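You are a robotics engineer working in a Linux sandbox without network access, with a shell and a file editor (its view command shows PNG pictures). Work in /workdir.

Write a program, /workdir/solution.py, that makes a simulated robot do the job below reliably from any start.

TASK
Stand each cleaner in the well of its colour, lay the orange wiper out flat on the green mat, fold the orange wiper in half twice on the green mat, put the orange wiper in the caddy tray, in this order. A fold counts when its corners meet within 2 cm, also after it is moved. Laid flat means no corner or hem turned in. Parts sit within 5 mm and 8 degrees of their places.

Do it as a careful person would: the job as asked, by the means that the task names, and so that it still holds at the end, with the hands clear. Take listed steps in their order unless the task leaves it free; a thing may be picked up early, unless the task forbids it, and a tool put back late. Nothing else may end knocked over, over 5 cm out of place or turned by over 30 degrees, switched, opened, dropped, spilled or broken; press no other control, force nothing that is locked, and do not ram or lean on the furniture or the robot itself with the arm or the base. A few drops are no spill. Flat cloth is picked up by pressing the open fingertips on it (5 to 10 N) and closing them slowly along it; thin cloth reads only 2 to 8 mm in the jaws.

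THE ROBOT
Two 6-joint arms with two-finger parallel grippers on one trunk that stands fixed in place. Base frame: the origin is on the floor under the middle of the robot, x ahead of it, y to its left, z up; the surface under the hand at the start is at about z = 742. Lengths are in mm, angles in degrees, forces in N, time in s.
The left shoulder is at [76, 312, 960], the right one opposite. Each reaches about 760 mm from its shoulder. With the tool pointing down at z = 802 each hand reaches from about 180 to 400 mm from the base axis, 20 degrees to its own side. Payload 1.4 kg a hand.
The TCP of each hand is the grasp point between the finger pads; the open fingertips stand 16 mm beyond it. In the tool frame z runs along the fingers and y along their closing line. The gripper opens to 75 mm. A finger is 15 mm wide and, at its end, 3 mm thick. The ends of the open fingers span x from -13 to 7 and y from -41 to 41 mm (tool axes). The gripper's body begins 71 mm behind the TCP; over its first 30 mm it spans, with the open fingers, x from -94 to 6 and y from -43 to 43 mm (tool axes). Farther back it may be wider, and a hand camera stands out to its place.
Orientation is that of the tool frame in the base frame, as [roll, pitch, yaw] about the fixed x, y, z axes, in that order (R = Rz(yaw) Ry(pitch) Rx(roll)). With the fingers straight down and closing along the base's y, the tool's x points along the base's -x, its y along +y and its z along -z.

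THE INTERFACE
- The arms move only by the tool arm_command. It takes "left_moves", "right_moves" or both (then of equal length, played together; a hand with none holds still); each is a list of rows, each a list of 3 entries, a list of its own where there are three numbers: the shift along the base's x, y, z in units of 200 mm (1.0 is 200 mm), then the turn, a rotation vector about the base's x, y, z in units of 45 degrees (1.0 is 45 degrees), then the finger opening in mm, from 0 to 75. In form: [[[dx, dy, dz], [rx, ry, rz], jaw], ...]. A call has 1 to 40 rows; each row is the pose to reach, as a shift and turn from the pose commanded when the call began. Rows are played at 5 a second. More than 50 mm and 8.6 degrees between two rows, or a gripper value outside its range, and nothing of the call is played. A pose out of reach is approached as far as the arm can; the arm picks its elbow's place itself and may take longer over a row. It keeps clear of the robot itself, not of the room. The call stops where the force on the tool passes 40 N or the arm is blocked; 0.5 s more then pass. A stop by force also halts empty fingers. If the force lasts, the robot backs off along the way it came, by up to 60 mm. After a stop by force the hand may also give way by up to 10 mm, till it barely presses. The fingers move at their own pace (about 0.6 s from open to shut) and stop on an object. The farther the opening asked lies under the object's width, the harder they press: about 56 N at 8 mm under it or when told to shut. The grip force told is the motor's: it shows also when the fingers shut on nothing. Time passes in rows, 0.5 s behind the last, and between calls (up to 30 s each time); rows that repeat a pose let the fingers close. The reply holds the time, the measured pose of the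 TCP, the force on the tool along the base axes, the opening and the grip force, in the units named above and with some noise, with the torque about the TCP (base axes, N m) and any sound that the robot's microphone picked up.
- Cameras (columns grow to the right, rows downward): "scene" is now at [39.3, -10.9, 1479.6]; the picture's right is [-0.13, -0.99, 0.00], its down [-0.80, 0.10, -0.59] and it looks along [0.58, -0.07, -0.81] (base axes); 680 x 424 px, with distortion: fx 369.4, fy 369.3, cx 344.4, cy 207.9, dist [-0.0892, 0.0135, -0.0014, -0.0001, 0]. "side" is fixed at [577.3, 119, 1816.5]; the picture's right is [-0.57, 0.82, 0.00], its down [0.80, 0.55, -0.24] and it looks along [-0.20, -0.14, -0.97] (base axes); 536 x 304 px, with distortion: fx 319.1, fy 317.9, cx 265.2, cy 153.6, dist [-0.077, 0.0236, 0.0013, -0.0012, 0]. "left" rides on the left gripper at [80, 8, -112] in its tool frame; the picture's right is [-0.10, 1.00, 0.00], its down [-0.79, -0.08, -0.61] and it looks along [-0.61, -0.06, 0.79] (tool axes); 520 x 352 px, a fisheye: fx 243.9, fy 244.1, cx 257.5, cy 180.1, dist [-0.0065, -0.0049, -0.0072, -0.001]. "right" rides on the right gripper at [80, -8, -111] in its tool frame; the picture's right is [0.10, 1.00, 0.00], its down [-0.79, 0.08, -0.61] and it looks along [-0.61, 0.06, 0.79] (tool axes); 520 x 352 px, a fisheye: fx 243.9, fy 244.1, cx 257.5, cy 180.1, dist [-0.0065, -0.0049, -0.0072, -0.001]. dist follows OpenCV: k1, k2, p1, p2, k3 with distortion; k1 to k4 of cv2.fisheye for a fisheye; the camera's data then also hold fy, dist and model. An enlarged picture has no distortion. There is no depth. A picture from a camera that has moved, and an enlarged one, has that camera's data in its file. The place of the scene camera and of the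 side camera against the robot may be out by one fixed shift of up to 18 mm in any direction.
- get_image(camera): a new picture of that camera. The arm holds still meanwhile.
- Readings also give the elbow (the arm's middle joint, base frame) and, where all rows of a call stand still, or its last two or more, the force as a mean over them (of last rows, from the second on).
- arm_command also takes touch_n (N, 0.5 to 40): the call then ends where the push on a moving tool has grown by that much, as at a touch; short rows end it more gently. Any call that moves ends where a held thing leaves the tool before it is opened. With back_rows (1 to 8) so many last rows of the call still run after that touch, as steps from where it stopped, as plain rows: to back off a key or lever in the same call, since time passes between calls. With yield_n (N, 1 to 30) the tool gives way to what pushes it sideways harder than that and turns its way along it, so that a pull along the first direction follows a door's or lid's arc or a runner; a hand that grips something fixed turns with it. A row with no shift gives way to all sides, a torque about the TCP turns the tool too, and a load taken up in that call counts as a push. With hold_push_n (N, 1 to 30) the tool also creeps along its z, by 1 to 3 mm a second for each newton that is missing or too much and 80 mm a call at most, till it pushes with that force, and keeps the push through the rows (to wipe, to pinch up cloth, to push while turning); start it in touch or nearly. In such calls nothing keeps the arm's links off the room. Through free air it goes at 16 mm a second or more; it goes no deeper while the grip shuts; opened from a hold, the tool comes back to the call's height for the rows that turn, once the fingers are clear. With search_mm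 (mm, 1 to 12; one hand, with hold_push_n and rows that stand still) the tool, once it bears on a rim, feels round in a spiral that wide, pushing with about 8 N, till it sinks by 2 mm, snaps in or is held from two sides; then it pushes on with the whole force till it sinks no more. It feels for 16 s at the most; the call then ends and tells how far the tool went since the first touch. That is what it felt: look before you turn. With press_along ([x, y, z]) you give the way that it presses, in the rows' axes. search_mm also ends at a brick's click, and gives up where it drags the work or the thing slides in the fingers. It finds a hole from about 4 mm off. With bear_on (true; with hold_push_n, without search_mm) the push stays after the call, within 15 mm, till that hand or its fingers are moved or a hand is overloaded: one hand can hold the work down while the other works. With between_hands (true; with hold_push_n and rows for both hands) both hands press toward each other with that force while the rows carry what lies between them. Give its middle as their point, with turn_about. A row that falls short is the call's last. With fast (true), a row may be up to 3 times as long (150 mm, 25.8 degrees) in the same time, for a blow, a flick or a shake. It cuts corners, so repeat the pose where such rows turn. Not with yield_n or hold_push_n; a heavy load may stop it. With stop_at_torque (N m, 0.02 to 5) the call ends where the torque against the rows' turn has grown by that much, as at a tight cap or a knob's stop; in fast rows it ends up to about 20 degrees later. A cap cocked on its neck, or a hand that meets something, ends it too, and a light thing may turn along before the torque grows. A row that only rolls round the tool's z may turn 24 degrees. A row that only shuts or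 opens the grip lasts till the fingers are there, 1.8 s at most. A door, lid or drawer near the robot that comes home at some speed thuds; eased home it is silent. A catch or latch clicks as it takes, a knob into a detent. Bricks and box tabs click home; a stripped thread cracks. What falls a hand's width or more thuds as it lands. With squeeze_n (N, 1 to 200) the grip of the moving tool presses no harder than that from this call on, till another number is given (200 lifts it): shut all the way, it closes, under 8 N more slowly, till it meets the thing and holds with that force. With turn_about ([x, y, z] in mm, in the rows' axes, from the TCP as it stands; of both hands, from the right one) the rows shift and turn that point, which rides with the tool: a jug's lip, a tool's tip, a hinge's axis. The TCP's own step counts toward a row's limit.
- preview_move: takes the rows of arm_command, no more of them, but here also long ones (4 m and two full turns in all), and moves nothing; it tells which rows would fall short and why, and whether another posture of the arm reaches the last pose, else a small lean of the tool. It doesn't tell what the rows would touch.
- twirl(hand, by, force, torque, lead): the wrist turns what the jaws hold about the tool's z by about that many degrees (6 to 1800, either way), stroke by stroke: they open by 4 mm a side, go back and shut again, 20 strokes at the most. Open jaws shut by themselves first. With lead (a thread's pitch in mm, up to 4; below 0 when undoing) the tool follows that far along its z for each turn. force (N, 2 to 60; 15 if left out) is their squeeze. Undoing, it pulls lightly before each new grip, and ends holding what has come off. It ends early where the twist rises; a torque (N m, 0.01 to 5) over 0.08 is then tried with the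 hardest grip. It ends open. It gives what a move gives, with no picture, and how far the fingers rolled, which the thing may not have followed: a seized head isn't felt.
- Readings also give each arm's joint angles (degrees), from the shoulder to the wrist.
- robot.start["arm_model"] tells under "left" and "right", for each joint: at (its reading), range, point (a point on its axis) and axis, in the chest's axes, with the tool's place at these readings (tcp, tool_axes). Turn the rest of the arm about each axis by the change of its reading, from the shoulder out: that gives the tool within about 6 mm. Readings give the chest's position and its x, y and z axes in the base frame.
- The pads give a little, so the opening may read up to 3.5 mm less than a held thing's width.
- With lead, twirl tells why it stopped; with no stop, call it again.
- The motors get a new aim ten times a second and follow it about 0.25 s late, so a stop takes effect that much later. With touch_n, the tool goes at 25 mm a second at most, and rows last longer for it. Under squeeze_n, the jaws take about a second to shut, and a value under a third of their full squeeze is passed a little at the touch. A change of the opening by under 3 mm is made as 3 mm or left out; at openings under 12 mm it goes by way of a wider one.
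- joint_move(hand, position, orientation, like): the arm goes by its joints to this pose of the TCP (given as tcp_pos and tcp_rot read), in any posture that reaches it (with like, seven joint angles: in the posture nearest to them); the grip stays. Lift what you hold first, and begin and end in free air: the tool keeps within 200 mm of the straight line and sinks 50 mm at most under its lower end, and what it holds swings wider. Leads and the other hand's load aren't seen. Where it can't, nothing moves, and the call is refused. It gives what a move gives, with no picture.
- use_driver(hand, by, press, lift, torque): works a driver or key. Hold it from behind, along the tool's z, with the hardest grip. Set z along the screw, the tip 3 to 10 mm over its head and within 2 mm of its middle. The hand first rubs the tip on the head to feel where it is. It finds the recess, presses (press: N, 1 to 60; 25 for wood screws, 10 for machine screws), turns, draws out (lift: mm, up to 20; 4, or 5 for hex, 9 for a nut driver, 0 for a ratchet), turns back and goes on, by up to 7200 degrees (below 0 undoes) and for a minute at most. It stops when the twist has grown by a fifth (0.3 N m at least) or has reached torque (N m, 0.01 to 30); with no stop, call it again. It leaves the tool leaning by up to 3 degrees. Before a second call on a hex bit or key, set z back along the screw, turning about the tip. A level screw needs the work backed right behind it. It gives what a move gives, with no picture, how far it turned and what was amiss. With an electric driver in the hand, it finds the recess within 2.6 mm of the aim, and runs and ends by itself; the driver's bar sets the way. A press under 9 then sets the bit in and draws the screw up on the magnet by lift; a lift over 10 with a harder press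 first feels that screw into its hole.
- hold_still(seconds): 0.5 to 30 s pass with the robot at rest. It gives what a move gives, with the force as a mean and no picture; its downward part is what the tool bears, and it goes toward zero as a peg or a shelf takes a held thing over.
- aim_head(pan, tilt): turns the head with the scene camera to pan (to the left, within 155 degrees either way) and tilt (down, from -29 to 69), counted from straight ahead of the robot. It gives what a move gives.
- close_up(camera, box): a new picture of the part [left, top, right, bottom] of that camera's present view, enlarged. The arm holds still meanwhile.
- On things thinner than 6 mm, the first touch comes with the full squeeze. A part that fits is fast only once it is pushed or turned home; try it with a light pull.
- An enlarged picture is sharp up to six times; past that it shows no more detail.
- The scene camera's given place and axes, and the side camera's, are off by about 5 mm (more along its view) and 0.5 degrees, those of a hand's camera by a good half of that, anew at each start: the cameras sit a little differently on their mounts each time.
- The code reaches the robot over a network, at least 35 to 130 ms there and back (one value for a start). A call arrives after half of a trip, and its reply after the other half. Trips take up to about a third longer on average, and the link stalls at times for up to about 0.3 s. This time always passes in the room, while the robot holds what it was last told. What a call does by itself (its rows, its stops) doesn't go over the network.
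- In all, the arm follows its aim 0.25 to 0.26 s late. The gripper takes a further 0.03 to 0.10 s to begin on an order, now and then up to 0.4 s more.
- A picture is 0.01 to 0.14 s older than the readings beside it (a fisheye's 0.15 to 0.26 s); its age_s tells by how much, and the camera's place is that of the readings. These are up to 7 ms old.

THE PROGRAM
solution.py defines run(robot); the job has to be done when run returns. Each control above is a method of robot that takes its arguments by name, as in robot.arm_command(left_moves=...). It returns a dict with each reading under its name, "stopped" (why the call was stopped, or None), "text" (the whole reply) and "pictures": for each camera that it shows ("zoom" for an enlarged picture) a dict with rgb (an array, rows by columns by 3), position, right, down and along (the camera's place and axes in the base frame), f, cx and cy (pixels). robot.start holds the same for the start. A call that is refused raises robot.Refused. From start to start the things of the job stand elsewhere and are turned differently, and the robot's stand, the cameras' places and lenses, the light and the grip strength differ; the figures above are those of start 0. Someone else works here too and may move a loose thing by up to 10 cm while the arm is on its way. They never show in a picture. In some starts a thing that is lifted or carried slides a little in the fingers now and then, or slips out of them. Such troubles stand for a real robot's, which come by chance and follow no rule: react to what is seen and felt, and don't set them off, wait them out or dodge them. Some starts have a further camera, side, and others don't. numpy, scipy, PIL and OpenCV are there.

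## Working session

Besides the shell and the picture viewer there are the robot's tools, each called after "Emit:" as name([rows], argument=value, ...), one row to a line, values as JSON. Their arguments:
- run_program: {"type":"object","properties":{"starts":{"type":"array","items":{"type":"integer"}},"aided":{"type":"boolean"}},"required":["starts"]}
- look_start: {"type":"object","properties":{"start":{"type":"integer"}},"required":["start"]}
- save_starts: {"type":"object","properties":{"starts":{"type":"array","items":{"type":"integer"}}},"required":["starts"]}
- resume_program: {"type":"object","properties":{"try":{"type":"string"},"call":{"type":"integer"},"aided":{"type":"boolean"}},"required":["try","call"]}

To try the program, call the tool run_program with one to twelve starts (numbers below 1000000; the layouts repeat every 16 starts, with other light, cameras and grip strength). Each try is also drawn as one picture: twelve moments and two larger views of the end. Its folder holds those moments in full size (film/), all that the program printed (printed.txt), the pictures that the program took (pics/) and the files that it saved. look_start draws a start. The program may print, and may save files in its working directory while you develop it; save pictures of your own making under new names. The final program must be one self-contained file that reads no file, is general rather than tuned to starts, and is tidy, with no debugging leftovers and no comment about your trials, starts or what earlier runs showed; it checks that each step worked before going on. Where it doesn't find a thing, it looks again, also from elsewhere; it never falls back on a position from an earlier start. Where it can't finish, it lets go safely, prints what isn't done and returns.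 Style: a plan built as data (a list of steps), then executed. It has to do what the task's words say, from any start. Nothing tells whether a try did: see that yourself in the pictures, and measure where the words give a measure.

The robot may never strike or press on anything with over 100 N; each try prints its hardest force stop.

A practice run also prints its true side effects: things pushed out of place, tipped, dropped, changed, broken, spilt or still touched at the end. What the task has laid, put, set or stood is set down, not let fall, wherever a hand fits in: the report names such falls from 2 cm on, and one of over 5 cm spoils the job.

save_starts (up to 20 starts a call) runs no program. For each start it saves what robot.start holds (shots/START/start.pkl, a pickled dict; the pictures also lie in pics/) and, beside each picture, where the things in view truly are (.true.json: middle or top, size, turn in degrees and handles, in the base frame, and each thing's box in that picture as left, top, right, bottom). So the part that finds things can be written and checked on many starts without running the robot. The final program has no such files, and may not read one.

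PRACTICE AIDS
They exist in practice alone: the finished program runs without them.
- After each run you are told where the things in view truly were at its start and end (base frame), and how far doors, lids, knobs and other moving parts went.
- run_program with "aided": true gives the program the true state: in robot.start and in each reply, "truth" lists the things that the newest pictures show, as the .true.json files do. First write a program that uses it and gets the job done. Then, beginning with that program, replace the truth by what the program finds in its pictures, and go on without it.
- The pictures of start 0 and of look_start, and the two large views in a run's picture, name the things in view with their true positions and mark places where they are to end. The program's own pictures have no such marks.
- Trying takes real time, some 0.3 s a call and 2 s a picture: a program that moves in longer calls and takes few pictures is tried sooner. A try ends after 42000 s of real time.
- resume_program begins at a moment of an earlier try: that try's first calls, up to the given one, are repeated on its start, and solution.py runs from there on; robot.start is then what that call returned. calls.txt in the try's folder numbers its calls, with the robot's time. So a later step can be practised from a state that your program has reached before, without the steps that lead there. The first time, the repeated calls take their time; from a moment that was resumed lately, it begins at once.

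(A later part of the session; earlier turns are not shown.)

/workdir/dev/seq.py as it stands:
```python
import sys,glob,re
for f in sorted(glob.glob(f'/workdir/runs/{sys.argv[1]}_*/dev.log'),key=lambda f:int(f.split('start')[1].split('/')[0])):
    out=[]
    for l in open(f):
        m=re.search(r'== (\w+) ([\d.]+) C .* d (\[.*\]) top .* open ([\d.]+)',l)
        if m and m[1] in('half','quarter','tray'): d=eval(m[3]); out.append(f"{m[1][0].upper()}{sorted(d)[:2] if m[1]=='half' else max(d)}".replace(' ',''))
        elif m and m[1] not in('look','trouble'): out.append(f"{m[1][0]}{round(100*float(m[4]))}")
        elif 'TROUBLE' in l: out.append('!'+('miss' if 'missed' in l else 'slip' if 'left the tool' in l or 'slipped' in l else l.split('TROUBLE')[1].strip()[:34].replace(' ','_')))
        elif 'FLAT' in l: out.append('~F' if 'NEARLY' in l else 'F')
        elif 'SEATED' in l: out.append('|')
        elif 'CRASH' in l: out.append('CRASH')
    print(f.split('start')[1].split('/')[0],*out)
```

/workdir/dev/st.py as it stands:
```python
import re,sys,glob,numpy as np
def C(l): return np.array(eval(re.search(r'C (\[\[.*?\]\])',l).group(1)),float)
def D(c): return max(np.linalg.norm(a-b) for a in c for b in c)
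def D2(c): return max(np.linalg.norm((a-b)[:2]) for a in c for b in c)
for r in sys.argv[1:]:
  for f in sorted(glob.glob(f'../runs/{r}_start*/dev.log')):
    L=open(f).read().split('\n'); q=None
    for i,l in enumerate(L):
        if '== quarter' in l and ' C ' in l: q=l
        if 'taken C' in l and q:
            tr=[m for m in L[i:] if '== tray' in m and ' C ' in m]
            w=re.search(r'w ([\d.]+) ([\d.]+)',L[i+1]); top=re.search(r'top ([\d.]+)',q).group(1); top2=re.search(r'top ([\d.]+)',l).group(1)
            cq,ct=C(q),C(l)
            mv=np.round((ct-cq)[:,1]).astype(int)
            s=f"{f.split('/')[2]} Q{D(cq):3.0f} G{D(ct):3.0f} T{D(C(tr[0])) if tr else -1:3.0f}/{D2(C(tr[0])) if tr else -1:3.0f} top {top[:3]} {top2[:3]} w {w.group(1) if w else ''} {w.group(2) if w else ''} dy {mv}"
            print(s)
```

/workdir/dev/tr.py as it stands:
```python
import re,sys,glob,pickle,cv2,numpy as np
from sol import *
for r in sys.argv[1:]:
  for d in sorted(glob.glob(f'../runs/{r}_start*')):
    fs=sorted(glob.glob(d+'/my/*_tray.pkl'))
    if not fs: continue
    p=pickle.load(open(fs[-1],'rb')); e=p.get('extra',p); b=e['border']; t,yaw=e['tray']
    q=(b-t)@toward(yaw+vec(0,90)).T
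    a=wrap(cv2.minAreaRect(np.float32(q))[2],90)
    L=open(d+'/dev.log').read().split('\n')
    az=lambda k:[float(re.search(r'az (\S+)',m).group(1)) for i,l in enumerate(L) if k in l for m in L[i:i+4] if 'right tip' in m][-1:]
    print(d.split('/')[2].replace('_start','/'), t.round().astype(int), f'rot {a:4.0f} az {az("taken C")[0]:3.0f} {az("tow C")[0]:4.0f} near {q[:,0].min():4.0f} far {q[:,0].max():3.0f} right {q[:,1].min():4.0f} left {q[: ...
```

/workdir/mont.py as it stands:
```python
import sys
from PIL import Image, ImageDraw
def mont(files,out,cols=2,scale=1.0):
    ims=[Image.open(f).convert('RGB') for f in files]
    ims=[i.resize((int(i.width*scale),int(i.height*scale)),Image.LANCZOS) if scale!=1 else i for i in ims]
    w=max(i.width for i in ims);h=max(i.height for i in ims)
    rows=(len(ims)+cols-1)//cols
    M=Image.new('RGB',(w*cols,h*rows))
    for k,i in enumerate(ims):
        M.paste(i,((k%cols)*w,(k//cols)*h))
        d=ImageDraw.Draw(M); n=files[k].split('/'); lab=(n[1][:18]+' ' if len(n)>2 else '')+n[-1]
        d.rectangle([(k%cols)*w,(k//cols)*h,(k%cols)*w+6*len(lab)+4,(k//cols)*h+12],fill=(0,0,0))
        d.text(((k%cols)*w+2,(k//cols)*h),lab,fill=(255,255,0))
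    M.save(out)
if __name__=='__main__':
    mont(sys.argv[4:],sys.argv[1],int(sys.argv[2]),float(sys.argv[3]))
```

Emit:
run_program(starts=[232,233,234,235,236,237,238,239,240,241,242,243], aided=true)

```text
start 232: the program ran to its end; ended at 1124 s after 654 calls; force stops 0; side effects: none; picture: runs/131_start232/film.png
truly, at the start (base frame, mm): contact cleaner can middle [688.0, 130.0, 802.0], turned 134.0 degrees; alcohol bottle middle [607.0, 212.0, 790.0], turned -26.0 degrees; swab tube middle [502.0, 162.0, 785.0], turned -116.0 degrees; grease pen middle [617.0, 310.0, 795.0], turned -88.0 degrees; orange wiper middle [334.0, -63.0, 764.0], its own corners [[382.0, 26.0, 750.0], [389.0, -71.0, 743.0], [308.0, -124.0, 743.0], [319.0, 15.0, 789.0]], 21% lying open; green mat top [360.0, -95.0, 742.0], turned 90.0 degrees; caddy tray top [294.0, 230.0, 744.0], turned 90.0 degrees; blue lead middle [294.0, 533.0, 743.0]; black lead middle [294.0, 431.0, 743.0]; brown lead middle [294.0, 635.0, 743.0]; blue plug middle [422.0, 509.0, 746.0], turned -90.0 degrees; black plug middle [422.0, 455.0, 746.0], turned -90.0 degrees; blue plug middle [422.0, 557.0, 746.0], turned -90.0 degrees; black plug middle [422.0, 407.0, 746.0], turned -90.0 degrees; brown plug middle [422.0, 611.0, 746.0], turned -90.0 degrees; brown plug middle [422.0, 659.0, 746.0], turned -90.0 degrees
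truly, at the end (base frame, mm): contact cleaner can middle [424.0, 298.0, 807.0], turned 84.0 degrees; alcohol bottle middle [424.0, 244.0, 795.0], turned -106.0 degrees; swab tube middle [423.0, 198.0, 790.0], turned -96.0 degrees; grease pen middle [424.0, 157.0, 800.0], turned -107.0 degrees; orange wiper middle [305.0, 239.0, 749.0], its own corners [[380.0, 172.0, 750.0], [373.0, 170.0, 757.0], [381.0, 176.0, 745.0], [378.0, 174.0, 746.0]], 25% lying open; green mat top [360.0, -95.0, 742.0], turned 90.0 degrees; caddy tray top [294.0, 230.0, 744.0], turned 90.0 degrees; blue lead middle [294.0, 533.0, 743.0]; black lead middle [294.0, 431.0, 743.0]; blue work t-shirt middle [374.0, -616.0, 786.0], its own corners (two of the hem, then the upper outer ends) [[472.0, -659.0, 742.0], [440.0, -640.0, 741.0], [471.0, -576.0, 770.0], [470.0, -591.0, 744.0]], the middle of its top edge [315.0, -595.0, 819.0], 12% lying open; blue plug middle [422.0, 509.0, 746.0], turned -90.0 degrees; black plug middle [422.0, 455.0, 746.0], turned -90.0 degrees; blue plug middle [422.0, 557.0, 746.0], turned -90.0 degrees; brown lead middle [294.0, 635.0, 743.0]; black plug middle [422.0, 407.0, 746.0], turned -90.0 degrees; brown plug middle [422.0, 611.0, 746.0], turned -90.0 degrees

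start 233: the program ran to its end; ended at 1030 s after 536 calls; force stops 2, the hardest at 46 N; side effects: none; picture: runs/131_start233/film.png
truly, at the start (base frame, mm): contact cleaner can middle [624.0, 85.0, 802.0], turned 12.0 degrees; alcohol bottle middle [555.0, 56.0, 790.0], turned 8.0 degrees; swab tube middle [574.0, 169.0, 785.0], turned -34.0 degrees; grease pen middle [667.0, 160.0, 795.0], turned -120.0 degrees; orange wiper middle [423.0, -177.0, 762.0], its own corners [[484.0, -103.0, 751.0], [480.0, -197.0, 743.0], [365.0, -209.0, 743.0], [421.0, -99.0, 752.0]], 22% lying open; green mat top [410.0, -195.0, 742.0], turned 90.0 degrees; caddy tray top [344.0, 130.0, 744.0], turned 90.0 degrees; blue lead middle [344.0, 433.0, 743.0]; brown lead middle [344.0, 535.0, 743.0]; black lead middle [344.0, 331.0, 743.0]; blue plug middle [472.0, 457.0, 746.0], turned -90.0 degrees; blue plug middle [472.0, 409.0, 746.0], turned -90.0 degrees; brown plug middle [472.0, 511.0, 746.0], turned -90.0 degrees; black plug middle [472.0, 355.0, 746.0], turned -90.0 degrees; brown plug middle [472.0, 559.0, 746.0], turned -90.0 degrees; black plug middle [472.0, 307.0, 746.0], turned -90.0 degrees
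truly, at the end (base frame, mm): contact cleaner can middle [474.0, 197.0, 807.0], turned -7.0 degrees; alcohol bottle middle [474.0, 144.0, 795.0], turned -101.0 degrees; swab tube middle [473.0, 96.0, 790.0], turned -95.0 degrees; grease pen middle [474.0, 56.0, 800.0], turned -124.0 degrees; orange wiper middle [345.0, 118.0, 748.0], its own corners [[414.0, 47.0, 747.0], [417.0, 48.0, 753.0], [418.0, 48.0, 755.0], [414.0, 50.0, 745.0]], 26% lying open; green mat top [410.0, -195.0, 742.0], turned 90.0 degrees; caddy tray top [344.0, 130.0, 744.0], turned 90.0 degrees; brown lead middle [344.0, 535.0, 743.0]; blue lead middle [344.0, 433.0, 743.0]; black lead middle [344.0, 331.0, 743.0]; brown plug middle [472.0, 511.0, 746.0], turned -90.0 degrees; blue plug middle [472.0, 457.0, 746.0], turned -90.0 degrees; brown plug middle [472.0, 559.0, 746.0], turned -90.0 degrees; blue plug middle [472.0, 409.0, 746.0], turned -90.0 degrees; black plug middle [472.0, 355.0, 746.0], turned -90.0 degrees; blue work t-shirt middle [424.0, -716.0, 786.0], its own corners (two of the hem, then the upper outer ends) [[522.0, -759.0, 742.0], [490.0, -740.0, 741.0], [520.0, -676.0, 770.0], [520.0, -691.0, 744.0]], the middle of its top edge [365.0, -695.0, 819.0], 12% lying open

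start 234: the program ran to its end; ended at 745 s after 401 calls; force stops 0; side effects: none; picture: runs/131_start234/film.png
truly, at the start (base frame, mm): contact cleaner can middle [686.0, -32.0, 802.0], turned 31.0 degrees; alcohol bottle middle [717.0, 133.0, 790.0], turned -144.0 degrees; swab tube middle [542.0, 122.0, 785.0], turned -55.0 degrees; grease pen middle [527.0, 226.0, 795.0], turned -98.0 degrees; orange wiper middle [358.0, -252.0, 759.0], its own corners [[478.0, -240.0, 743.0], [410.0, -305.0, 743.0], [278.0, -251.0, 743.0], [297.0, -155.0, 743.0]], 29% lying open; green mat top [360.0, -195.0, 742.0], turned 90.0 degrees; caddy tray top [294.0, 130.0, 744.0], turned 90.0 degrees; blue lead middle [294.0, 433.0, 743.0]; brown lead middle [294.0, 535.0, 743.0]; black lead middle [294.0, 331.0, 743.0]; blue plug middle [422.0, 457.0, 746.0], turned -90.0 degrees; blue plug middle [422.0, 409.0, 746.0], turned -90.0 degrees; brown plug middle [422.0, 511.0, 746.0], turned -90.0 degrees; black plug middle [422.0, 355.0, 746.0], turned -90.0 degrees; brown plug middle [422.0, 559.0, 746.0], turned -90.0 degrees; black plug middle [422.0, 307.0, 746.0], turned -90.0 degrees
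truly, at the end (base frame, mm): contact cleaner can middle [424.0, 197.0, 807.0], turned -8.0 degrees; alcohol bottle middle [424.0, 144.0, 795.0], turned 145.0 degrees; swab tube middle [424.0, 96.0, 790.0], turned -125.0 degrees; grease pen middle [424.0, 57.0, 800.0], turned -116.0 degrees; orange wiper middle [288.0, 131.0, 748.0], its own corners [[347.0, 49.0, 752.0], [350.0, 54.0, 746.0], [352.0, 55.0, 745.0], [342.0, 52.0, 753.0]], 26% lying open; green mat top [360.0, -195.0, 742.0], turned 90.0 degrees; caddy tray top [294.0, 130.0, 744.0], turned 90.0 degrees; brown lead middle [294.0, 535.0, 743.0]; blue lead middle [294.0, 433.0, 743.0]; brown plug middle [422.0, 511.0, 746.0], turned -90.0 degrees; blue plug middle [422.0, 457.0, 746.0], turned -90.0 degrees; brown plug middle [422.0, 559.0, 746.0], turned -90.0 degrees; blue plug middle [422.0, 409.0, 746.0], turned -90.0 degrees; black lead middle [294.0, 331.0, 743.0]; black plug middle [422.0, 355.0, 746.0], turned -90.0 degrees; blue work t-shirt middle [374.0, -716.0, 786.0], its own corners (two of the hem, then the upper outer ends) [[472.0, -759.0, 742.0], [440.0, -740.0, 741.0], [470.0, -676.0, 770.0], [470.0, -691.0, 744.0]], the middle of its top edge [315.0, -695.0, 819.0], 12% lying open

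start 235: the program ran to its end; ended at 795 s after 413 calls; force stops 0; side effects: none; picture: runs/131_start235/film.png
truly, at the start (base frame, mm): contact cleaner can middle [611.0, 264.0, 802.0], turned -97.0 degrees; alcohol bottle middle [505.0, 226.0, 790.0], turned -3.0 degrees; swab tube middle [613.0, 140.0, 785.0], turned 56.0 degrees; grease pen middle [596.0, 348.0, 795.0], turned -112.0 degrees; orange wiper middle [417.0, -51.0, 760.0], its own corners [[508.0, -3.0, 756.0], [471.0, -86.0, 743.0], [354.0, -55.0, 743.0], [382.0, 34.0, 744.0]], 23% lying open; green mat top [360.0, -45.0, 742.0], turned 90.0 degrees; caddy tray top [294.0, 280.0, 744.0], turned 90.0 degrees; cleaning caddy middle [325.0, 280.0, 759.0], turned -90.0 degrees; black lead middle [294.0, 481.0, 743.0]; black plug middle [422.0, 457.0, 746.0], turned -90.0 degrees; black plug middle [422.0, 505.0, 746.0], turned -90.0 degrees; blue plug middle [422.0, 559.0, 746.0], turned -90.0 degrees; blue lead middle [294.0, 583.0, 743.0]; blue plug middle [422.0, 607.0, 746.0], turned -90.0 degrees
truly, at the end (base frame, mm): contact cleaner can middle [423.0, 347.0, 807.0], turned -177.0 degrees; alcohol bottle middle [423.0, 293.0, 795.0], turned -82.0 degrees; swab tube middle [423.0, 248.0, 790.0], turned -24.0 degrees; grease pen middle [423.0, 206.0, 800.0], turned -122.0 degrees; orange wiper middle [295.0, 303.0, 749.0], its own corners [[362.0, 229.0, 750.0], [361.0, 232.0, 748.0], [361.0, 226.0, 755.0], [356.0, 228.0, 752.0]], 25% lying open; green mat top [360.0, -45.0, 742.0], turned 90.0 degrees; caddy tray top [294.0, 280.0, 744.0], turned 90.0 degrees; blue work t-shirt middle [374.0, -566.0, 786.0], its own corners (two of the hem, then the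 upper outer ends) [[472.0, -609.0, 742.0], [440.0, -590.0, 741.0], [471.0, -526.0, 770.0], [470.0, -541.0, 744.0]], the middle of its top edge [315.0, -545.0, 819.0], 12% lying open; black lead middle [294.0, 481.0, 743.0]; blue lead middle [294.0, 583.0, 743.0]; black plug middle [422.0, 505.0, 746.0], turned -90.0 degrees; black plug middle [422.0, 457.0, 746.0], turned -90.0 degrees; blue plug middle [422.0, 559.0, 746.0], turned -90.0 degrees; blue plug middle [422.0, 607.0, 746.0], turned -90.0 degrees; brown lead middle [294.0, 685.0, 743.0]; brown plug middle [422.0, 661.0, 746.0], turned -90.0 degrees

start 236: the program ran to its end; ended at 991 s after 497 calls; force stops 0; side effects: none; picture: runs/131_start236/film.png
truly, at the start (base frame, mm): contact cleaner can middle [498.0, 245.0, 802.0], turned 94.0 degrees; alcohol bottle middle [670.0, 160.0, 790.0], turned -174.0 degrees; swab tube middle [612.0, 35.0, 785.0], turned -156.0 degrees; grease pen middle [599.0, 335.0, 795.0], turned -63.0 degrees; orange wiper middle [363.0, -74.0, 764.0], its own corners [[449.0, -59.0, 753.0], [394.0, -117.0, 743.0], [321.0, -111.0, 773.0], [349.0, 18.0, 743.0]], 22% lying open; green mat top [360.0, -45.0, 742.0], turned 90.0 degrees; caddy tray top [294.0, 280.0, 744.0], turned 90.0 degrees; cleaning caddy middle [325.0, 280.0, 759.0], turned -90.0 degrees; black plug middle [422.0, 457.0, 746.0], turned -90.0 degrees; black lead middle [294.0, 481.0, 743.0]; black plug middle [422.0, 505.0, 746.0], turned -90.0 degrees; blue plug middle [422.0, 559.0, 746.0], turned -90.0 degrees; blue lead middle [294.0, 583.0, 743.0]; blue plug middle [422.0, 607.0, 746.0], turned -90.0 degrees; brown plug middle [422.0, 661.0, 746.0], turned -90.0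 degrees; brown lead middle [294.0, 685.0, 743.0]
truly, at the end (base frame, mm): contact cleaner can middle [422.0, 347.0, 807.0], turned 14.0 degrees; alcohol bottle middle [424.0, 294.0, 795.0], turned 107.0 degrees; swab tube middle [423.0, 246.0, 790.0], turned 153.0 degrees; grease pen middle [423.0, 207.0, 800.0], turned -74.0 degrees; orange wiper middle [306.0, 291.0, 749.0], its own corners [[382.0, 227.0, 748.0], [376.0, 224.0, 748.0], [382.0, 225.0, 752.0], [381.0, 230.0, 745.0]], 25% lying open; green mat top [360.0, -45.0, 742.0], turned 90.0 degrees; caddy tray top [294.0, 280.0, 744.0], turned 90.0 degrees; blue work t-shirt middle [374.0, -566.0, 786.0], its own corners (two of the hem, then the upper outer ends) [[472.0, -609.0, 742.0], [440.0, -590.0, 741.0], [471.0, -526.0, 770.0], [470.0, -541.0, 744.0]], the middle of its top edge [315.0, -545.0, 819.0], 12% lying open; black lead middle [294.0, 481.0, 743.0]; blue lead middle [294.0, 583.0, 743.0]; black plug middle [422.0, 505.0, 746.0], turned -90.0 degrees; black plug middle [422.0, 457.0, 746.0], turned -90.0 degrees; blue plug middle [422.0, 559.0, 746.0], turned -90.0 degrees; blue plug middle [422.0, 607.0, 746.0], turned -90.0 degrees; brown lead middle [294.0, 685.0, 743.0]; cleaning caddy middle [325.0, 280.0, 759.0], turned -90.0 degrees

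start 237: the program ran to its end; ended at 562 s after 331 calls; force stops 0; side effects: none; picture: runs/131_start237/film.png
truly, at the start (base frame, mm): contact cleaner can middle [674.0, 68.0, 802.0], turned -38.0 degrees; alcohol bottle middle [613.0, 152.0, 790.0], turned 20.0 degrees; swab tube middle [512.0, 53.0, 785.0], turned 20.0 degrees; grease pen middle [504.0, 214.0, 795.0], turned -81.0 degrees; orange wiper middle [313.0, -187.0, 757.0], its own corners [[402.0, -110.0, 745.0], [382.0, -196.0, 743.0], [289.0, -248.0, 743.0], [199.0, -129.0, 743.0]], 36% lying open; green mat top [360.0, -195.0, 742.0], turned 90.0 degrees; caddy tray top [294.0, 130.0, 744.0], turned 90.0 degrees; blue lead middle [294.0, 433.0, 743.0]; brown lead middle [294.0, 535.0, 743.0]; black lead middle [294.0, 331.0, 743.0]; blue plug middle [422.0, 457.0, 746.0], turned -90.0 degrees; blue plug middle [422.0, 409.0, 746.0], turned -90.0 degrees; brown plug middle [422.0, 511.0, 746.0], turned -90.0 degrees; black plug middle [422.0, 355.0, 746.0], turned -90.0 degrees; brown plug middle [422.0, 559.0, 746.0], turned -90.0 degrees; black plug middle [422.0, 307.0, 746.0], turned -90.0 degrees
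truly, at the end (base frame, mm): contact cleaner can middle [424.0, 197.0, 807.0], turned -88.0 degrees; alcohol bottle middle [424.0, 143.0, 795.0], turned -50.0 degrees; swab tube middle [423.0, 97.0, 790.0], turned -40.0 degrees; grease pen middle [423.0, 58.0, 800.0], turned -101.0 degrees; orange wiper middle [298.0, 127.0, 748.0], its own corners [[372.0, 64.0, 753.0], [361.0, 54.0, 753.0], [367.0, 57.0, 755.0], [371.0, 65.0, 750.0]], 26% lying open; green mat top [360.0, -195.0, 742.0], turned 90.0 degrees; caddy tray top [294.0, 130.0, 744.0], turned 90.0 degrees; brown lead middle [294.0, 535.0, 743.0]; blue lead middle [294.0, 433.0, 743.0]; brown plug middle [422.0, 511.0, 746.0], turned -90.0 degrees; blue plug middle [422.0, 457.0, 746.0], turned -90.0 degrees; brown plug middle [422.0, 559.0, 746.0], turned -90.0 degrees; blue plug middle [422.0, 409.0, 746.0], turned -90.0 degrees; black lead middle [294.0, 331.0, 743.0]; black plug middle [422.0, 355.0, 746.0], turned -90.0 degrees; blue work t-shirt middle [374.0, -716.0, 786.0], its own corners (two of the hem, then the upper outer ends) [[472.0, -759.0, 742.0], [440.0, -740.0, 741.0], [470.0, -676.0, 770.0], [470.0, -691.0, 744.0]], the middle of its top edge [315.0, -695.0, 819.0], 12% lying open

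start 238: the program ran to its end; ended at 784 s after 406 calls; force stops 0; side effects: none; picture: runs/131_start238/film.png
truly, at the start (base frame, mm): contact cleaner can middle [682.0, 131.0, 802.0], turned 47.0 degrees; alcohol bottle middle [740.0, 215.0, 790.0], turned 22.0 degrees; swab tube middle [551.0, 196.0, 785.0], turned 41.0 degrees; grease pen middle [540.0, 322.0, 795.0], turned -89.0 degrees; orange wiper middle [376.0, -100.0, 767.0], its own corners [[460.0, -80.0, 743.0], [405.0, -141.0, 743.0], [326.0, -117.0, 778.0], [401.0, -23.0, 752.0]], 18% lying open; green mat top [410.0, -95.0, 742.0], turned 90.0 degrees; caddy tray top [344.0, 230.0, 744.0], turned 90.0 degrees; cleaning caddy middle [375.0, 230.0, 759.0], turned -90.0 degrees; black lead middle [344.0, 431.0, 743.0]; black plug middle [472.0, 407.0, 746.0], turned -90.0 degrees; black plug middle [472.0, 455.0, 746.0], turned -90.0 degrees; blue lead middle [344.0, 533.0, 743.0]; blue plug middle [472.0, 509.0, 746.0], turned -90.0 degrees; blue plug middle [472.0, 557.0, 746.0], turned -90.0 degrees
truly, at the end (base frame, mm): contact cleaner can middle [473.0, 297.0, 807.0], turned -12.0 degrees; alcohol bottle middle [473.0, 244.0, 795.0], turned -37.0 degrees; swab tube middle [474.0, 198.0, 790.0], turned 0.0 degrees; grease pen middle [472.0, 158.0, 800.0], turned -109.0 degrees; orange wiper middle [348.0, 242.0, 748.0], its own corners [[412.0, 165.0, 745.0], [412.0, 164.0, 747.0], [399.0, 154.0, 752.0], [396.0, 161.0, 752.0]], 26% lying open; green mat top [410.0, -95.0, 742.0], turned 90.0 degrees; caddy tray top [344.0, 230.0, 744.0], turned 90.0 degrees; blue lead middle [344.0, 533.0, 743.0]; black lead middle [344.0, 431.0, 743.0]; blue work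 t-shirt middle [424.0, -616.0, 786.0], its own corners (two of the hem, then the upper outer ends) [[522.0, -659.0, 742.0], [490.0, -640.0, 741.0], [521.0, -576.0, 770.0], [520.0, -590.0, 744.0]], the middle of its top edge [365.0, -595.0, 819.0], 12% lying open; brown lead middle [344.0, 635.0, 743.0]; blue plug middle [472.0, 509.0, 746.0], turned -90.0 degrees; black plug middle [472.0, 455.0, 746.0], turned -90.0 degrees; blue plug middle [472.0, 557.0, 746.0], turned -90.0 degrees; black plug middle [472.0, 407.0, 746.0], turned -90.0 degrees; brown plug middle [472.0, 611.0, 746.0], turned -90.0 degrees

start 239: the program ran to its end; ended at 848 s after 446 calls; force stops 0; side effects: none; picture: runs/131_start239/film.png
truly, at the start (base frame, mm): contact cleaner can middle [671.0, -37.0, 802.0], turned -24.0 degrees; alcohol bottle middle [626.0, 198.0, 790.0], turned -37.0 degrees; swab tube middle [544.0, 137.0, 785.0], turned -111.0 degrees; grease pen middle [565.0, 224.0, 795.0], turned -104.0 degrees; orange wiper middle [406.0, -109.0, 761.0], its own corners [[489.0, -46.0, 745.0], [456.0, -137.0, 743.0], [335.0, -127.0, 743.0], [428.0, -26.0, 774.0]], 23% lying open; green mat top [410.0, -145.0, 742.0], turned 90.0 degrees; caddy tray top [344.0, 180.0, 744.0], turned 90.0 degrees; blue lead middle [344.0, 483.0, 743.0]; black lead middle [344.0, 381.0, 743.0]; brown lead middle [344.0, 585.0, 743.0]; blue plug middle [472.0, 459.0, 746.0], turned -90.0 degrees; blue plug middle [472.0, 507.0, 746.0], turned -90.0 degrees; black plug middle [472.0, 405.0, 746.0], turned -90.0 degrees; brown plug middle [472.0, 561.0, 746.0], turned -90.0 degrees; black plug middle [472.0, 357.0, 746.0], turned -90.0 degrees; brown plug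 middle [472.0, 609.0, 746.0], turned -90.0 degrees
truly, at the end (base frame, mm): contact cleaner can middle [473.0, 248.0, 807.0], turned -61.0 degrees; alcohol bottle middle [474.0, 193.0, 795.0], turned -107.0 degrees; swab tube middle [474.0, 146.0, 790.0], turned 179.0 degrees; grease pen middle [474.0, 107.0, 800.0], turned -124.0 degrees; orange wiper middle [349.0, 190.0, 748.0], its own corners [[417.0, 119.0, 745.0], [412.0, 115.0, 756.0], [414.0, 112.0, 752.0], [416.0, 116.0, 746.0]], 26% lying open; green mat top [410.0, -145.0, 742.0], turned 90.0 degrees; caddy tray top [344.0, 180.0, 744.0], turned 90.0 degrees; blue lead middle [344.0, 483.0, 743.0]; brown lead middle [344.0, 585.0, 743.0]; black lead middle [344.0, 381.0, 743.0]; blue plug middle [472.0, 507.0, 746.0], turned -90.0 degrees; blue plug middle [472.0, 459.0, 746.0], turned -90.0 degrees; blue work t-shirt middle [424.0, -666.0, 786.0], its own corners (two of the hem, then the upper outer ends) [[523.0, -709.0, 742.0], [490.0, -690.0, 741.0], [521.0, -626.0, 770.0], [520.0, -640.0, 744.0]], the middle of its top edge [365.0, -645.0, 819.0], 12% lying open; brown plug middle [472.0, 561.0, 746.0], turned -90.0 degrees; black plug middle [472.0, 405.0, 746.0], turned -90.0 degrees; brown plug middle [472.0, 609.0, 746.0], turned -90.0 degrees

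start 240: the program ran to its end; ended at 684 s after 372 calls; force stops 0; side effects: none; picture: runs/131_start240/film.png
truly, at the start (base frame, mm): contact cleaner can middle [615.0, 213.0, 802.0], turned 18.0 degrees; alcohol bottle middle [652.0, 84.0, 790.0], turned 108.0 degrees; swab tube middle [548.0, 140.0, 785.0], turned -62.0 degrees; grease pen middle [538.0, 192.0, 795.0], turned -80.0 degrees; orange wiper middle [439.0, -210.0, 762.0], its own corners [[526.0, -153.0, 743.0], [497.0, -240.0, 743.0], [386.0, -220.0, 743.0], [422.0, -129.0, 752.0]], 26% lying open; green mat top [410.0, -145.0, 742.0], turned 90.0 degrees; caddy tray top [344.0, 180.0, 744.0], turned 90.0 degrees; blue lead middle [344.0, 483.0, 743.0]; black lead middle [344.0, 381.0, 743.0]; brown lead middle [344.0, 585.0, 743.0]; blue plug middle [472.0, 459.0, 746.0], turned -90.0 degrees; blue plug middle [472.0, 507.0, 746.0], turned -90.0 degrees; black plug middle [472.0, 405.0, 746.0], turned -90.0 degrees; brown plug middle [472.0, 561.0, 746.0], turned -90.0 degrees; black plug middle [472.0, 357.0, 746.0], turned -90.0 degrees; brown plug middle [472.0, 609.0, 746.0], turned -90.0 degrees
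truly, at the end (base frame, mm): contact cleaner can middle [474.0, 248.0, 807.0], turned -42.0 degrees; alcohol bottle middle [474.0, 193.0, 795.0], turned 69.0 degrees; swab tube middle [474.0, 147.0, 790.0], turned -133.0 degrees; grease pen middle [474.0, 106.0, 800.0], turned -58.0 degrees; orange wiper middle [346.0, 186.0, 748.0], its own corners [[412.0, 113.0, 746.0], [412.0, 115.0, 745.0], [417.0, 115.0, 759.0], [414.0, 116.0, 752.0]], 25% lying open; green mat top [410.0, -145.0, 742.0], turned 90.0 degrees; caddy tray top [344.0, 180.0, 744.0], turned 90.0 degrees; blue lead middle [344.0, 483.0, 743.0]; brown lead middle [344.0, 585.0, 743.0]; black lead middle [344.0, 381.0, 743.0]; blue plug middle [472.0, 507.0, 746.0], turned -90.0 degrees; blue plug middle [472.0, 459.0, 746.0], turned -90.0 degrees; blue work t-shirt middle [424.0, -666.0, 786.0], its own corners (two of the hem, then the upper outer ends) [[522.0, -709.0, 742.0], [490.0, -690.0, 741.0], [520.0, -626.0, 770.0], [520.0, -641.0, 744.0]], the middle of its top edge [365.0, -645.0, 819.0], 12% lying open; brown plug middle [472.0, 561.0, 746.0], turned -90.0 degrees; black plug middle [472.0, 405.0, 746.0], turned -90.0 degrees; brown plug middle [472.0, 609.0, 746.0], turned -90.0 degrees

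start 241: the program ran to its end; ended at 3062 s after 1461 calls; force stops 0; side effects: none; picture: runs/131_start241/film.png
truly, at the start (base frame, mm): contact cleaner can middle [619.0, -45.0, 802.0], turned 47.0 degrees; alcohol bottle middle [634.0, 82.0, 790.0], turned 151.0 degrees; swab tube middle [627.0, -135.0, 785.0], turned 178.0 degrees; grease pen middle [486.0, 128.0, 795.0], turned -60.0 degrees; orange wiper middle [339.0, -208.0, 759.0], its own corners [[448.0, -200.0, 746.0], [380.0, -253.0, 743.0], [254.0, -195.0, 745.0], [343.0, -118.0, 757.0]], 27% lying open; green mat top [360.0, -245.0, 742.0], turned 90.0 degrees; caddy tray top [294.0, 80.0, 744.0], turned 90.0 degrees; blue lead middle [294.0, 383.0, 743.0]; brown lead middle [294.0, 485.0, 743.0]; blue plug middle [422.0, 407.0, 746.0], turned -90.0 degrees; brown plug middle [422.0, 461.0, 746.0], turned -90.0 degrees; blue plug middle [422.0, 359.0, 746.0], turned -90.0 degrees; black lead middle [294.0, 281.0, 743.0]; brown plug middle [422.0, 509.0, 746.0], turned -90.0 degrees; black plug middle [422.0, 305.0, 746.0], turned -90.0 degrees; black plug middle [422.0, 257.0, 746.0], turned -90.0 degrees
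truly, at the end (base frame, mm): contact cleaner can middle [425.0, 146.0, 807.0], turned 14.0 degrees; alcohol bottle middle [425.0, 92.0, 795.0], turned 160.0 degrees; swab tube middle [425.0, 46.0, 790.0], turned -114.0 degrees; grease pen middle [423.0, 6.0, 800.0], turned -160.0 degrees; orange wiper middle [379.0, -210.0, 745.0], its own corners [[523.0, -352.0, 755.0], [501.0, -74.0, 759.0], [236.0, -61.0, 750.0], [249.0, -352.0, 757.0]], 96% lying open; green mat top [360.0, -245.0, 742.0], turned 90.0 degrees; caddy tray top [295.0, 80.0, 744.0], turned 90.0 degrees; brown lead middle [294.0, 485.0, 743.0]; blue lead middle [294.0, 383.0, 743.0]; brown plug middle [422.0, 509.0, 746.0], turned -90.0 degrees; brown plug middle [422.0, 461.0, 746.0], turned -90.0 degrees; blue plug middle [422.0, 407.0, 746.0], turned -90.0 degrees; blue plug middle [422.0, 359.0, 746.0], turned -90.0 degrees; black lead middle [294.0, 281.0, 743.0]; black plug middle [422.0, 305.0, 746.0], turned -90.0 degrees; blue work t-shirt middle [374.0, -766.0, 786.0], its own corners (two of the hem, then the upper outer ends) [[472.0, -809.0, 742.0], [440.0, -790.0, 741.0], [470.0, -726.0, 770.0], [470.0, -741.0, 744.0]], the middle of its top edge [315.0, -745.0, 819.0], 12% lying open

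start 242: the program ran to its end; ended at 766 s after 415 calls; force stops 0; side effects: none; picture: runs/131_start242/film.png
truly, at the start (base frame, mm): contact cleaner can middle [621.0, 71.0, 802.0], turned 49.0 degrees; alcohol bottle middle [662.0, -186.0, 790.0], turned -121.0 degrees; swab tube middle [610.0, -21.0, 785.0], turned -82.0 degrees; grease pen middle [540.0, 108.0, 795.0], turned -113.0 degrees; orange wiper middle [430.0, -224.0, 759.0], its own corners [[546.0, -219.0, 745.0], [480.0, -278.0, 743.0], [341.0, -205.0, 744.0], [394.0, -110.0, 752.0]], 30% lying open; green mat top [410.0, -245.0, 742.0], turned 90.0 degrees; caddy tray top [344.0, 80.0, 744.0], turned 90.0 degrees; blue lead middle [344.0, 383.0, 743.0]; brown lead middle [344.0, 485.0, 743.0]; black lead middle [344.0, 281.0, 743.0]; blue plug middle [472.0, 407.0, 746.0], turned -90.0 degrees; brown plug middle [472.0, 461.0, 746.0], turned -90.0 degrees; blue plug middle [472.0, 359.0, 746.0], turned -90.0 degrees; brown plug middle [472.0, 509.0, 746.0], turned -90.0 degrees; black plug middle [472.0, 305.0, 746.0], turned -90.0 degrees; black plug middle [472.0, 257.0, 746.0], turned -90.0 degrees
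truly, at the end (base frame, mm): contact cleaner can middle [474.0, 148.0, 807.0], turned 11.0 degrees; alcohol bottle middle [474.0, 95.0, 795.0], turned -91.0 degrees; swab tube middle [474.0, 47.0, 790.0], turned -32.0 degrees; grease pen middle [474.0, 8.0, 800.0], turned -44.0 degrees; orange wiper middle [352.0, 90.0, 748.0], its own corners [[423.0, 18.0, 758.0], [423.0, 20.0, 746.0], [422.0, 21.0, 745.0], [414.0, 18.0, 755.0]], 26% lying open; green mat top [410.0, -245.0, 742.0], turned 90.0 degrees; caddy tray top [344.0, 80.0, 744.0], turned 90.0 degrees; brown lead middle [344.0, 485.0, 743.0]; blue lead middle [344.0, 383.0, 743.0]; brown plug middle [472.0, 461.0, 746.0], turned -90.0 degrees; brown plug middle [472.0, 509.0, 746.0], turned -90.0 degrees; blue plug middle [472.0, 407.0, 746.0], turned -90.0 degrees; blue plug middle [472.0, 359.0, 746.0], turned -90.0 degrees; black lead middle [344.0, 281.0, 743.0]; black plug middle [472.0, 305.0, 746.0], turned -90.0 degrees; blue work t-shirt middle [424.0, -766.0, 786.0], its own corners (two of the hem, then the upper outer ends) [[522.0, -809.0, 742.0], [490.0, -790.0, 741.0], [520.0, -726.0, 770.0], [520.0, -741.0, 744.0]], the middle of its top edge [365.0, -745.0, 819.0], 12% lying open

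start 243: the program ran to its end; ended at 1110 s after 569 calls; force stops 0; side effects: none; picture: runs/131_start243/film.png
truly, at the start (base frame, mm): contact cleaner can middle [503.0, 42.0, 802.0], turned 78.0 degrees; alcohol bottle middle [603.0, 73.0, 790.0], turned 135.0 degrees; swab tube middle [517.0, 160.0, 785.0], turned -176.0 degrees; grease pen middle [502.0, 112.0, 795.0], turned -76.0 degrees; orange wiper middle [415.0, -214.0, 759.0], its own corners [[509.0, -150.0, 743.0], [478.0, -241.0, 743.0], [357.0, -245.0, 743.0], [383.0, -133.0, 766.0]], 29% lying open; green mat top [360.0, -195.0, 742.0], turned 90.0 degrees; caddy tray top [294.0, 130.0, 744.0], turned 90.0 degrees; blue lead middle [294.0, 433.0, 743.0]; brown lead middle [294.0, 535.0, 743.0]; black lead middle [294.0, 331.0, 743.0]; blue plug middle [422.0, 457.0, 746.0], turned -90.0 degrees; blue plug middle [422.0, 409.0, 746.0], turned -90.0 degrees; brown plug middle [422.0, 511.0, 746.0], turned -90.0 degrees; black plug middle [422.0, 355.0, 746.0], turned -90.0 degrees; brown plug middle [422.0, 559.0, 746.0], turned -90.0 degrees; black plug middle [422.0, 307.0, 746.0], turned -90.0 degrees
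truly, at the end (base frame, mm): contact cleaner can middle [423.0, 199.0, 807.0], turned 18.0 degrees; alcohol bottle middle [423.0, 144.0, 795.0], turned 75.0 degrees; swab tube middle [422.0, 97.0, 790.0], turned -96.0 degrees; grease pen middle [424.0, 57.0, 800.0], turned -16.0 degrees; orange wiper middle [283.0, 137.0, 749.0], its own corners [[330.0, 54.0, 746.0], [332.0, 55.0, 745.0], [336.0, 51.0, 762.0], [332.0, 52.0, 755.0]], 26% lying open; green mat top [360.0, -195.0, 742.0], turned 90.0 degrees; caddy tray top [294.0, 130.0, 744.0], turned 90.0 degrees; brown lead middle [294.0, 535.0, 743.0]; blue lead middle [294.0, 433.0, 743.0]; brown plug middle [422.0, 511.0, 746.0], turned -90.0 degrees; blue plug middle [422.0, 457.0, 746.0], turned -90.0 degrees; brown plug middle [422.0, 559.0, 746.0], turned -90.0 degrees; blue plug middle [422.0, 409.0, 746.0], turned -90.0 degrees; black lead middle [294.0, 331.0, 743.0]; black plug middle [422.0, 355.0, 746.0], turned -90.0 degrees; black plug middle [422.0, 307.0, 746.0], turned -90.0 degrees
```

```bash
cd /workdir/dev; python seq.py 131 | sed -E 's/( ![a-z_:,]+)\1+/\1*/g' | cut -c1-480; python st.py 131; python tr.py 131; grep -h "> more" ../runs/131_*/dev.log | awk '{printf "%s ", $NF}'; echo; grep -h "> end" ../runs/131_*/dev.log | cut -d']' -f2- | cut -c17-75; grep -h -A2 TROUBLE ../runs/131_start233/dev.log | cut -c1-170 | head -12
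```

```text
232 !the_contact_cleaner_can_does_not_g* | d31 l24 d33 l57 l98 F H[3,8] s28 u25 Q17 d30 d47 l94 s93 s93 l98 s97 F H[5,12] s27 u27 Q11 T15
233 | d32 l47 l81 l97 l96 !a_hand_has_met_something:_stopped_* !miss l73 l89 l98 F !miss l98 l98 F H[4,7] s29 u26 Q12 T10
234 | d44 l73 l95 l95 l94 l98 l100 F H[5,5] s29 u25 Q11 T13
235 | d28 d46 l36 d61 l59 l89 l97 l99 s99 l99 F H[4,8] s28 u25 Q6 T9
236 | d33 l69 l30 l30 d29 l34 l35 d35 l89 s89 l97 l99 F H[6,13] s28 u26 Q10 T8
237 | d60 d50 l87 l99 s99 F H[5,6] s29 u27 Q20 T15
238 | d32 l56 l48 l68 l69 l80 l99 F H[3,9] s28 u26 Q16 T18
239 | d33 l54 l54 l77 l96 s96 l96 l84 l97 s97 F H[2,9] s28 u26 Q10 T12
240 | d23 d25 l39 l76 l98 l98 F H[3,5] s28 u25 Q17 T14
241 !slip* | d32 d35 l77 l89 l99 F !miss l99 l99 l97 l98 s98 l99 l90 !miss l97 l90 !miss* l98 s98 l91 l100 s99 F !miss l87 l99 s99 s98 l98 s98 F !miss* l97 s96 l98 s98 F H[3,35] l57 !miss l64 d42 d44 l47 l46 l45 !miss d38 d33 l31 l32 l82 l90 s90 l96 s96 s95 l89 s89 l98 s97 s97 l90 l96 s96
242 | d37 l79 l98 l96 s96 l98 l91 l99 F H[3,4] s28 u27 Q14 T13
243 | d32 l45 !miss* d32 l46 l59 l73 l90 l90 l96 s96 F !miss l97 l99 s98 s98 F H[2,15] s28 u26 Q15 T17
131_start232 Q 12 G 12 T 16/ 10 top 763 778 w 3.2 56.1 dy [ -9 -10  -6  -7]
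131_start233 Q 12 G  9 T 11/  4 top 766 768 w 3.9 54.1 dy [-2 -5 -7 -1]
131_start234 Q 11 G  8 T 13/ 10 top 763 773 w 3.5 50.3 dy [ -9  -6  -6 -10]
131_start235 Q  7 G 13 T  9/  6 top 760 771 w 3.4 49.7 dy [ -4  -3 -13  -3]
131_start236 Q 11 G 10 T  9/  8 top 762 770 w 4.0 35.1 dy [-4 -4 -8 -1]
131_start237 Q 21 G 17 T 15/ 15 top 763 772 w 3.5 58.7 dy [ -3  -8 -10  -2]
131_start238 Q 16 G 16 T 18/ 17 top 762 773 w 3.7 49.8 dy [-5 -5 -8 -7]
131_start239 Q 10 G 11 T 13/  8 top 761 776 w 3.5 53.9 dy [-3 -6 -6 -4]
131_start240 Q 18 G 15 T 15/  5 top 762 773 w 3.5 56.3 dy [-2  0 -5  3]
131_start242 Q 14 G 15 T 13/  9 top 766 775 w 3.9 42.3 dy [-5  0 -1 -4]
131_start243 Q 15 G 14 T 18/  7 top 758 768 w 3.6 59.7 dy [ -4  -4 -11  -6]
131/232 [299 230] rot    3 az 178  178 near  -72 far  82 right  -70 left  82
131/233 [344 128] rot    2 az 168  168 near  -82 far  71 right  -90 left  60
131/234 [296 136] rot   -8 az 170  170 near  -95 far  67 right  -83 left  81
131/235 [298 287] rot   -3 az 169  169 near  -82 far  72 right  -59 left  95
131/236 [294 283] rot    5 az  -1  170 near  -72 far  85 right  -67 left  88
131/237 [298 131] rot    2 az 170  170 near  -77 far  75 right  -78 left  71
131/238 [337 234] rot  -11 az 169  169 near  -91 far  81 right  -79 left  91
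131/239 [339 180] rot   -4 az 169  169 near  -79 far  74 right  -70 left  84
131/240 [337 178] rot   -0 az 168  168 near  -84 far  72 right  -70 left  77
131/242 [332  82] rot   -1 az 168  168 near  -75 far  78 right  -65 left  84
131/243 [292 124] rot  -12 az 169  169 near  -97 far  70 right  -80 left  92
-13.1 1.2 2.4 -21.5 -9.8 -0.3 -3.4 -10.1 -8.8 10.5 15 
 [298.5 287.1 759.3] az 177.7 lean 1.2 roll -26.3 F [1.3, 0
 [341.7 176.7 759.3] az 167.9 lean -10.2 roll -1.0 F [-0.7,
 [293.6 184.1 760.3] az 168.2 lean -3.5 roll -2.8 F [0.9, 0
 [295.7 341.5 758. ] az 178.5 lean 1.4 roll -43.0 F [1.1, 4
 [290.4 335.2 762.2] az 179.0 lean 1.4 roll -33.9 F [-2.9, 
 [295.2 178.3 760.5] az 177.3 lean -5.4 roll 4.0 F [-2.4, -
 [338.2 287.1 760.3] az 159.7 lean -0.5 roll -33.7 F [1.7, 
 [337.2 232.4 759.3] az 168.6 lean -5.1 roll -17.3 F [-2.9,
 [337.3 228.  757.7] az 168.6 lean -5.2 roll -17.8 F [3.1, 
 [329.8 125.6 757.1] az 167.4 lean -8.0 roll 5.3 F [1.6, 4.
 [290.3 171.6 758.4] az 160.1 lean 7.1 roll -2.9 F [0.6, 1.
[283 t510] TROUBLE a hand has met something: stopped in row 4 (right hand): the force on the tool passed its limit at 46 N (the readings are from after the stop); the com
[283 t510] trouble left tip [242.  -48.8 748.3] az -29.0 lean -20.6 roll -0.0 F [-3.2, 3.6, 2.0] w 27.6 0.0
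[283 t510] trouble right tip [ 246.2 -291.8  746.2] az 79.9 lean -5.7 roll -2.1 F [1.8, 1.4, 2.0] w 29.8 0.3
--
[300 t539] TROUBLE a hand has met something: stopped in row 5 (right hand): the force on the tool passed its limit at 46 N (the readings are from after the stop); the com
[300 t539] trouble left tip [239.9 -45.4 746.5] az -28.5 lean -16.0 roll -0.5 F [-3.0, 4.2, 0.8] w 17.6 0.1
[300 t539] trouble right tip [ 240.4 -279.   748.3] az -79.1 lean -22.0 roll 1.4 F [-1.0, 0.0, 1.2] w 20.7 0.1
--
[315 t567] TROUBLE the fingers have missed the wiper
[315 t567] trouble left tip [256.5 -17.9 766.7] az -32.6 lean -10.5 roll 2.4 F [1.7, -1.7, -0.5] w 0.0 41.0
[315 t567] trouble right tip [ 264.1 -274.2  771.7] az -74.4 lean -20.1 roll 3.3 F [-0.7, 0.7, -1.9] w 1.5 54.3
--
```

```bash
cd /workdir; python mont.py v/m.png 6 0.45 $(for d in runs/131_*; do ls $d/my/*_tray.jpg 2>/dev/null | tail -1; done) runs/131_start235/my/*trail.jpg
```

```text
(no output)
```

View /workdir/v/m.png

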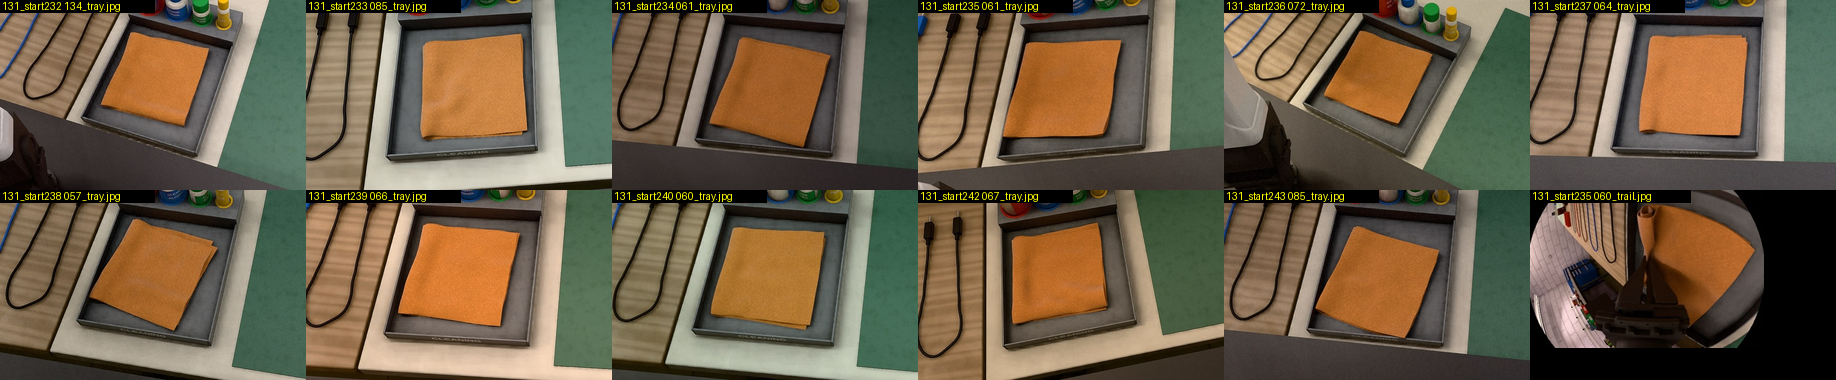

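```bash
cd /workdir; for s in 241 233 243; do echo "-- $s"; grep -B14 -A0 -E "TROUBLE the fingers have missed" runs/131_start$s/dev.log | grep -E "overhang|NIP|TROUBLE|AIMS" | sed -E 's/np.float64\(([-0-9]+\.[0-9])[0-9]*\)/\1/g; s/TROUBLE the fingers have //' | cut -c1-70 | paste -sd' ' | sed -E 's/(the wiper) /\1\n/g' | sed -E 's/ \[[0-9]+ t[0-9]+\]//g' | cut -c1-210; done; grep -m1 -B1 "quarter?" runs/131_start232/dev.log | cut -c1-170; grep -h overhang runs/131_*/dev.log runs/116_*/dev.log | awk '{printf "%s%s ", substr($4,1,1), $NF} END{print ""}'
```

```text
-- 241
[309 t558] NIP [2.3, 2.3] overhang left [-140.8  122.8] -18.1 overhang right [-129.9  127.2] -2.7 AIMS {'left': -3.7, 'right': -1.0} missed the middle of the wiper
[447 t865] NIP [2.3, 2.3] NIP [0.0, 2.3] missed the wiper
[510 t1013] NIP [2.3, 2.7] NIP [0.0, 8.2] missed the wiper
[549 t1105] NIP [0.0, 6.6] missed the wiper
[658 t1349] NIP [2.7, 2.0] overhang left [-115.1  130.8] 15.7 overhang right [-134.2  112.1] -22.2 AIMS {'left': -1.5, 'right': -5.5} missed the middle of the wiper
[776 t1589] NIP [2.7, 2.3] overhang left [-121.7  138.7] 17.0 overhang right [-117.2  123.9] 6.7 AIMS {'left': 1.0, 'right': -4.8} missed the middle of the wiper
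[798 t1622] NIP [0.0, 2.3] missed the wiper
[913 t1852] NIP [3.9, 2.3] NIP [3.1, 0.0] missed the wiper
[1055 t2191] NIP [3.1, 3.5] NIP [0.0, 2.3] missed the wiper
-- 233
[315 t567] NIP [0.0, 1.5] missed the wiper
[402 t765] NIP [2.0, 2.1] overhang left [-128.3  136.6] 8.3 overhang right [-115.3  133.8] 18.5 AIMS {'left': 0.9, 'right': 2.7} missed the middle of the wiper
-- 243
[183 t267] NIP [2.2, 2.5] NIP [0.0, 3.1] missed the wiper
[225 t365] NIP [0.0, 2.8] missed the wiper
[405 t792] NIP [2.2, 2.8] overhang left [-115.1  132.9] 17.8 overhang right [-134.4  131.5] -2.9 AIMS {'left': 2.6, 'right': -1.0} missed the middle of the wiper
[470 t757] == quarter 0.244 C [[251, 22, 745], [254, 22, 743], [253, 23, 744], [260, 7, 748]] d [3, 1, 17, 17, 2, 16] top 771.0 open 0.25
[471 t757] quarter? [149.4 151.2 155.1 133.1] [2.3 1.  8.2 2.5] [7.4 2.4]
l2.7 r-3.5 l12.3 r-0.0 l8.3 r18.5 l7.9 r7.6 l4.4 r-0.9 l1.7 r2.5 l2.7 r-2.1 l-5.7 r-3.2 l6.2 r0.7 l4.6 r-1.5 l7.2 r1.1 l-18.1 r-2.7 l15.7 r-22.2 l17.0 r6.7 l13.3 r14.2 l11.0 r8.2 l17.8 r-2.9 l0.5 r1.4 l4.6 r-0.0 l17.4 r10.2 l-4.2 r7.0 l10.6 r-2.8 l5.9 r0.3 l12.3 r2.6 l19.5 r4.8 l11.1 r4.1 l13.4 r-1.5 l-0.4 r7.1 l0.9 r-5.9 l2.5 r3.1 l0.5 r1.7 l7.7 r-1.8 l6.2 r1.0 l-5.3 r-5.8 
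```

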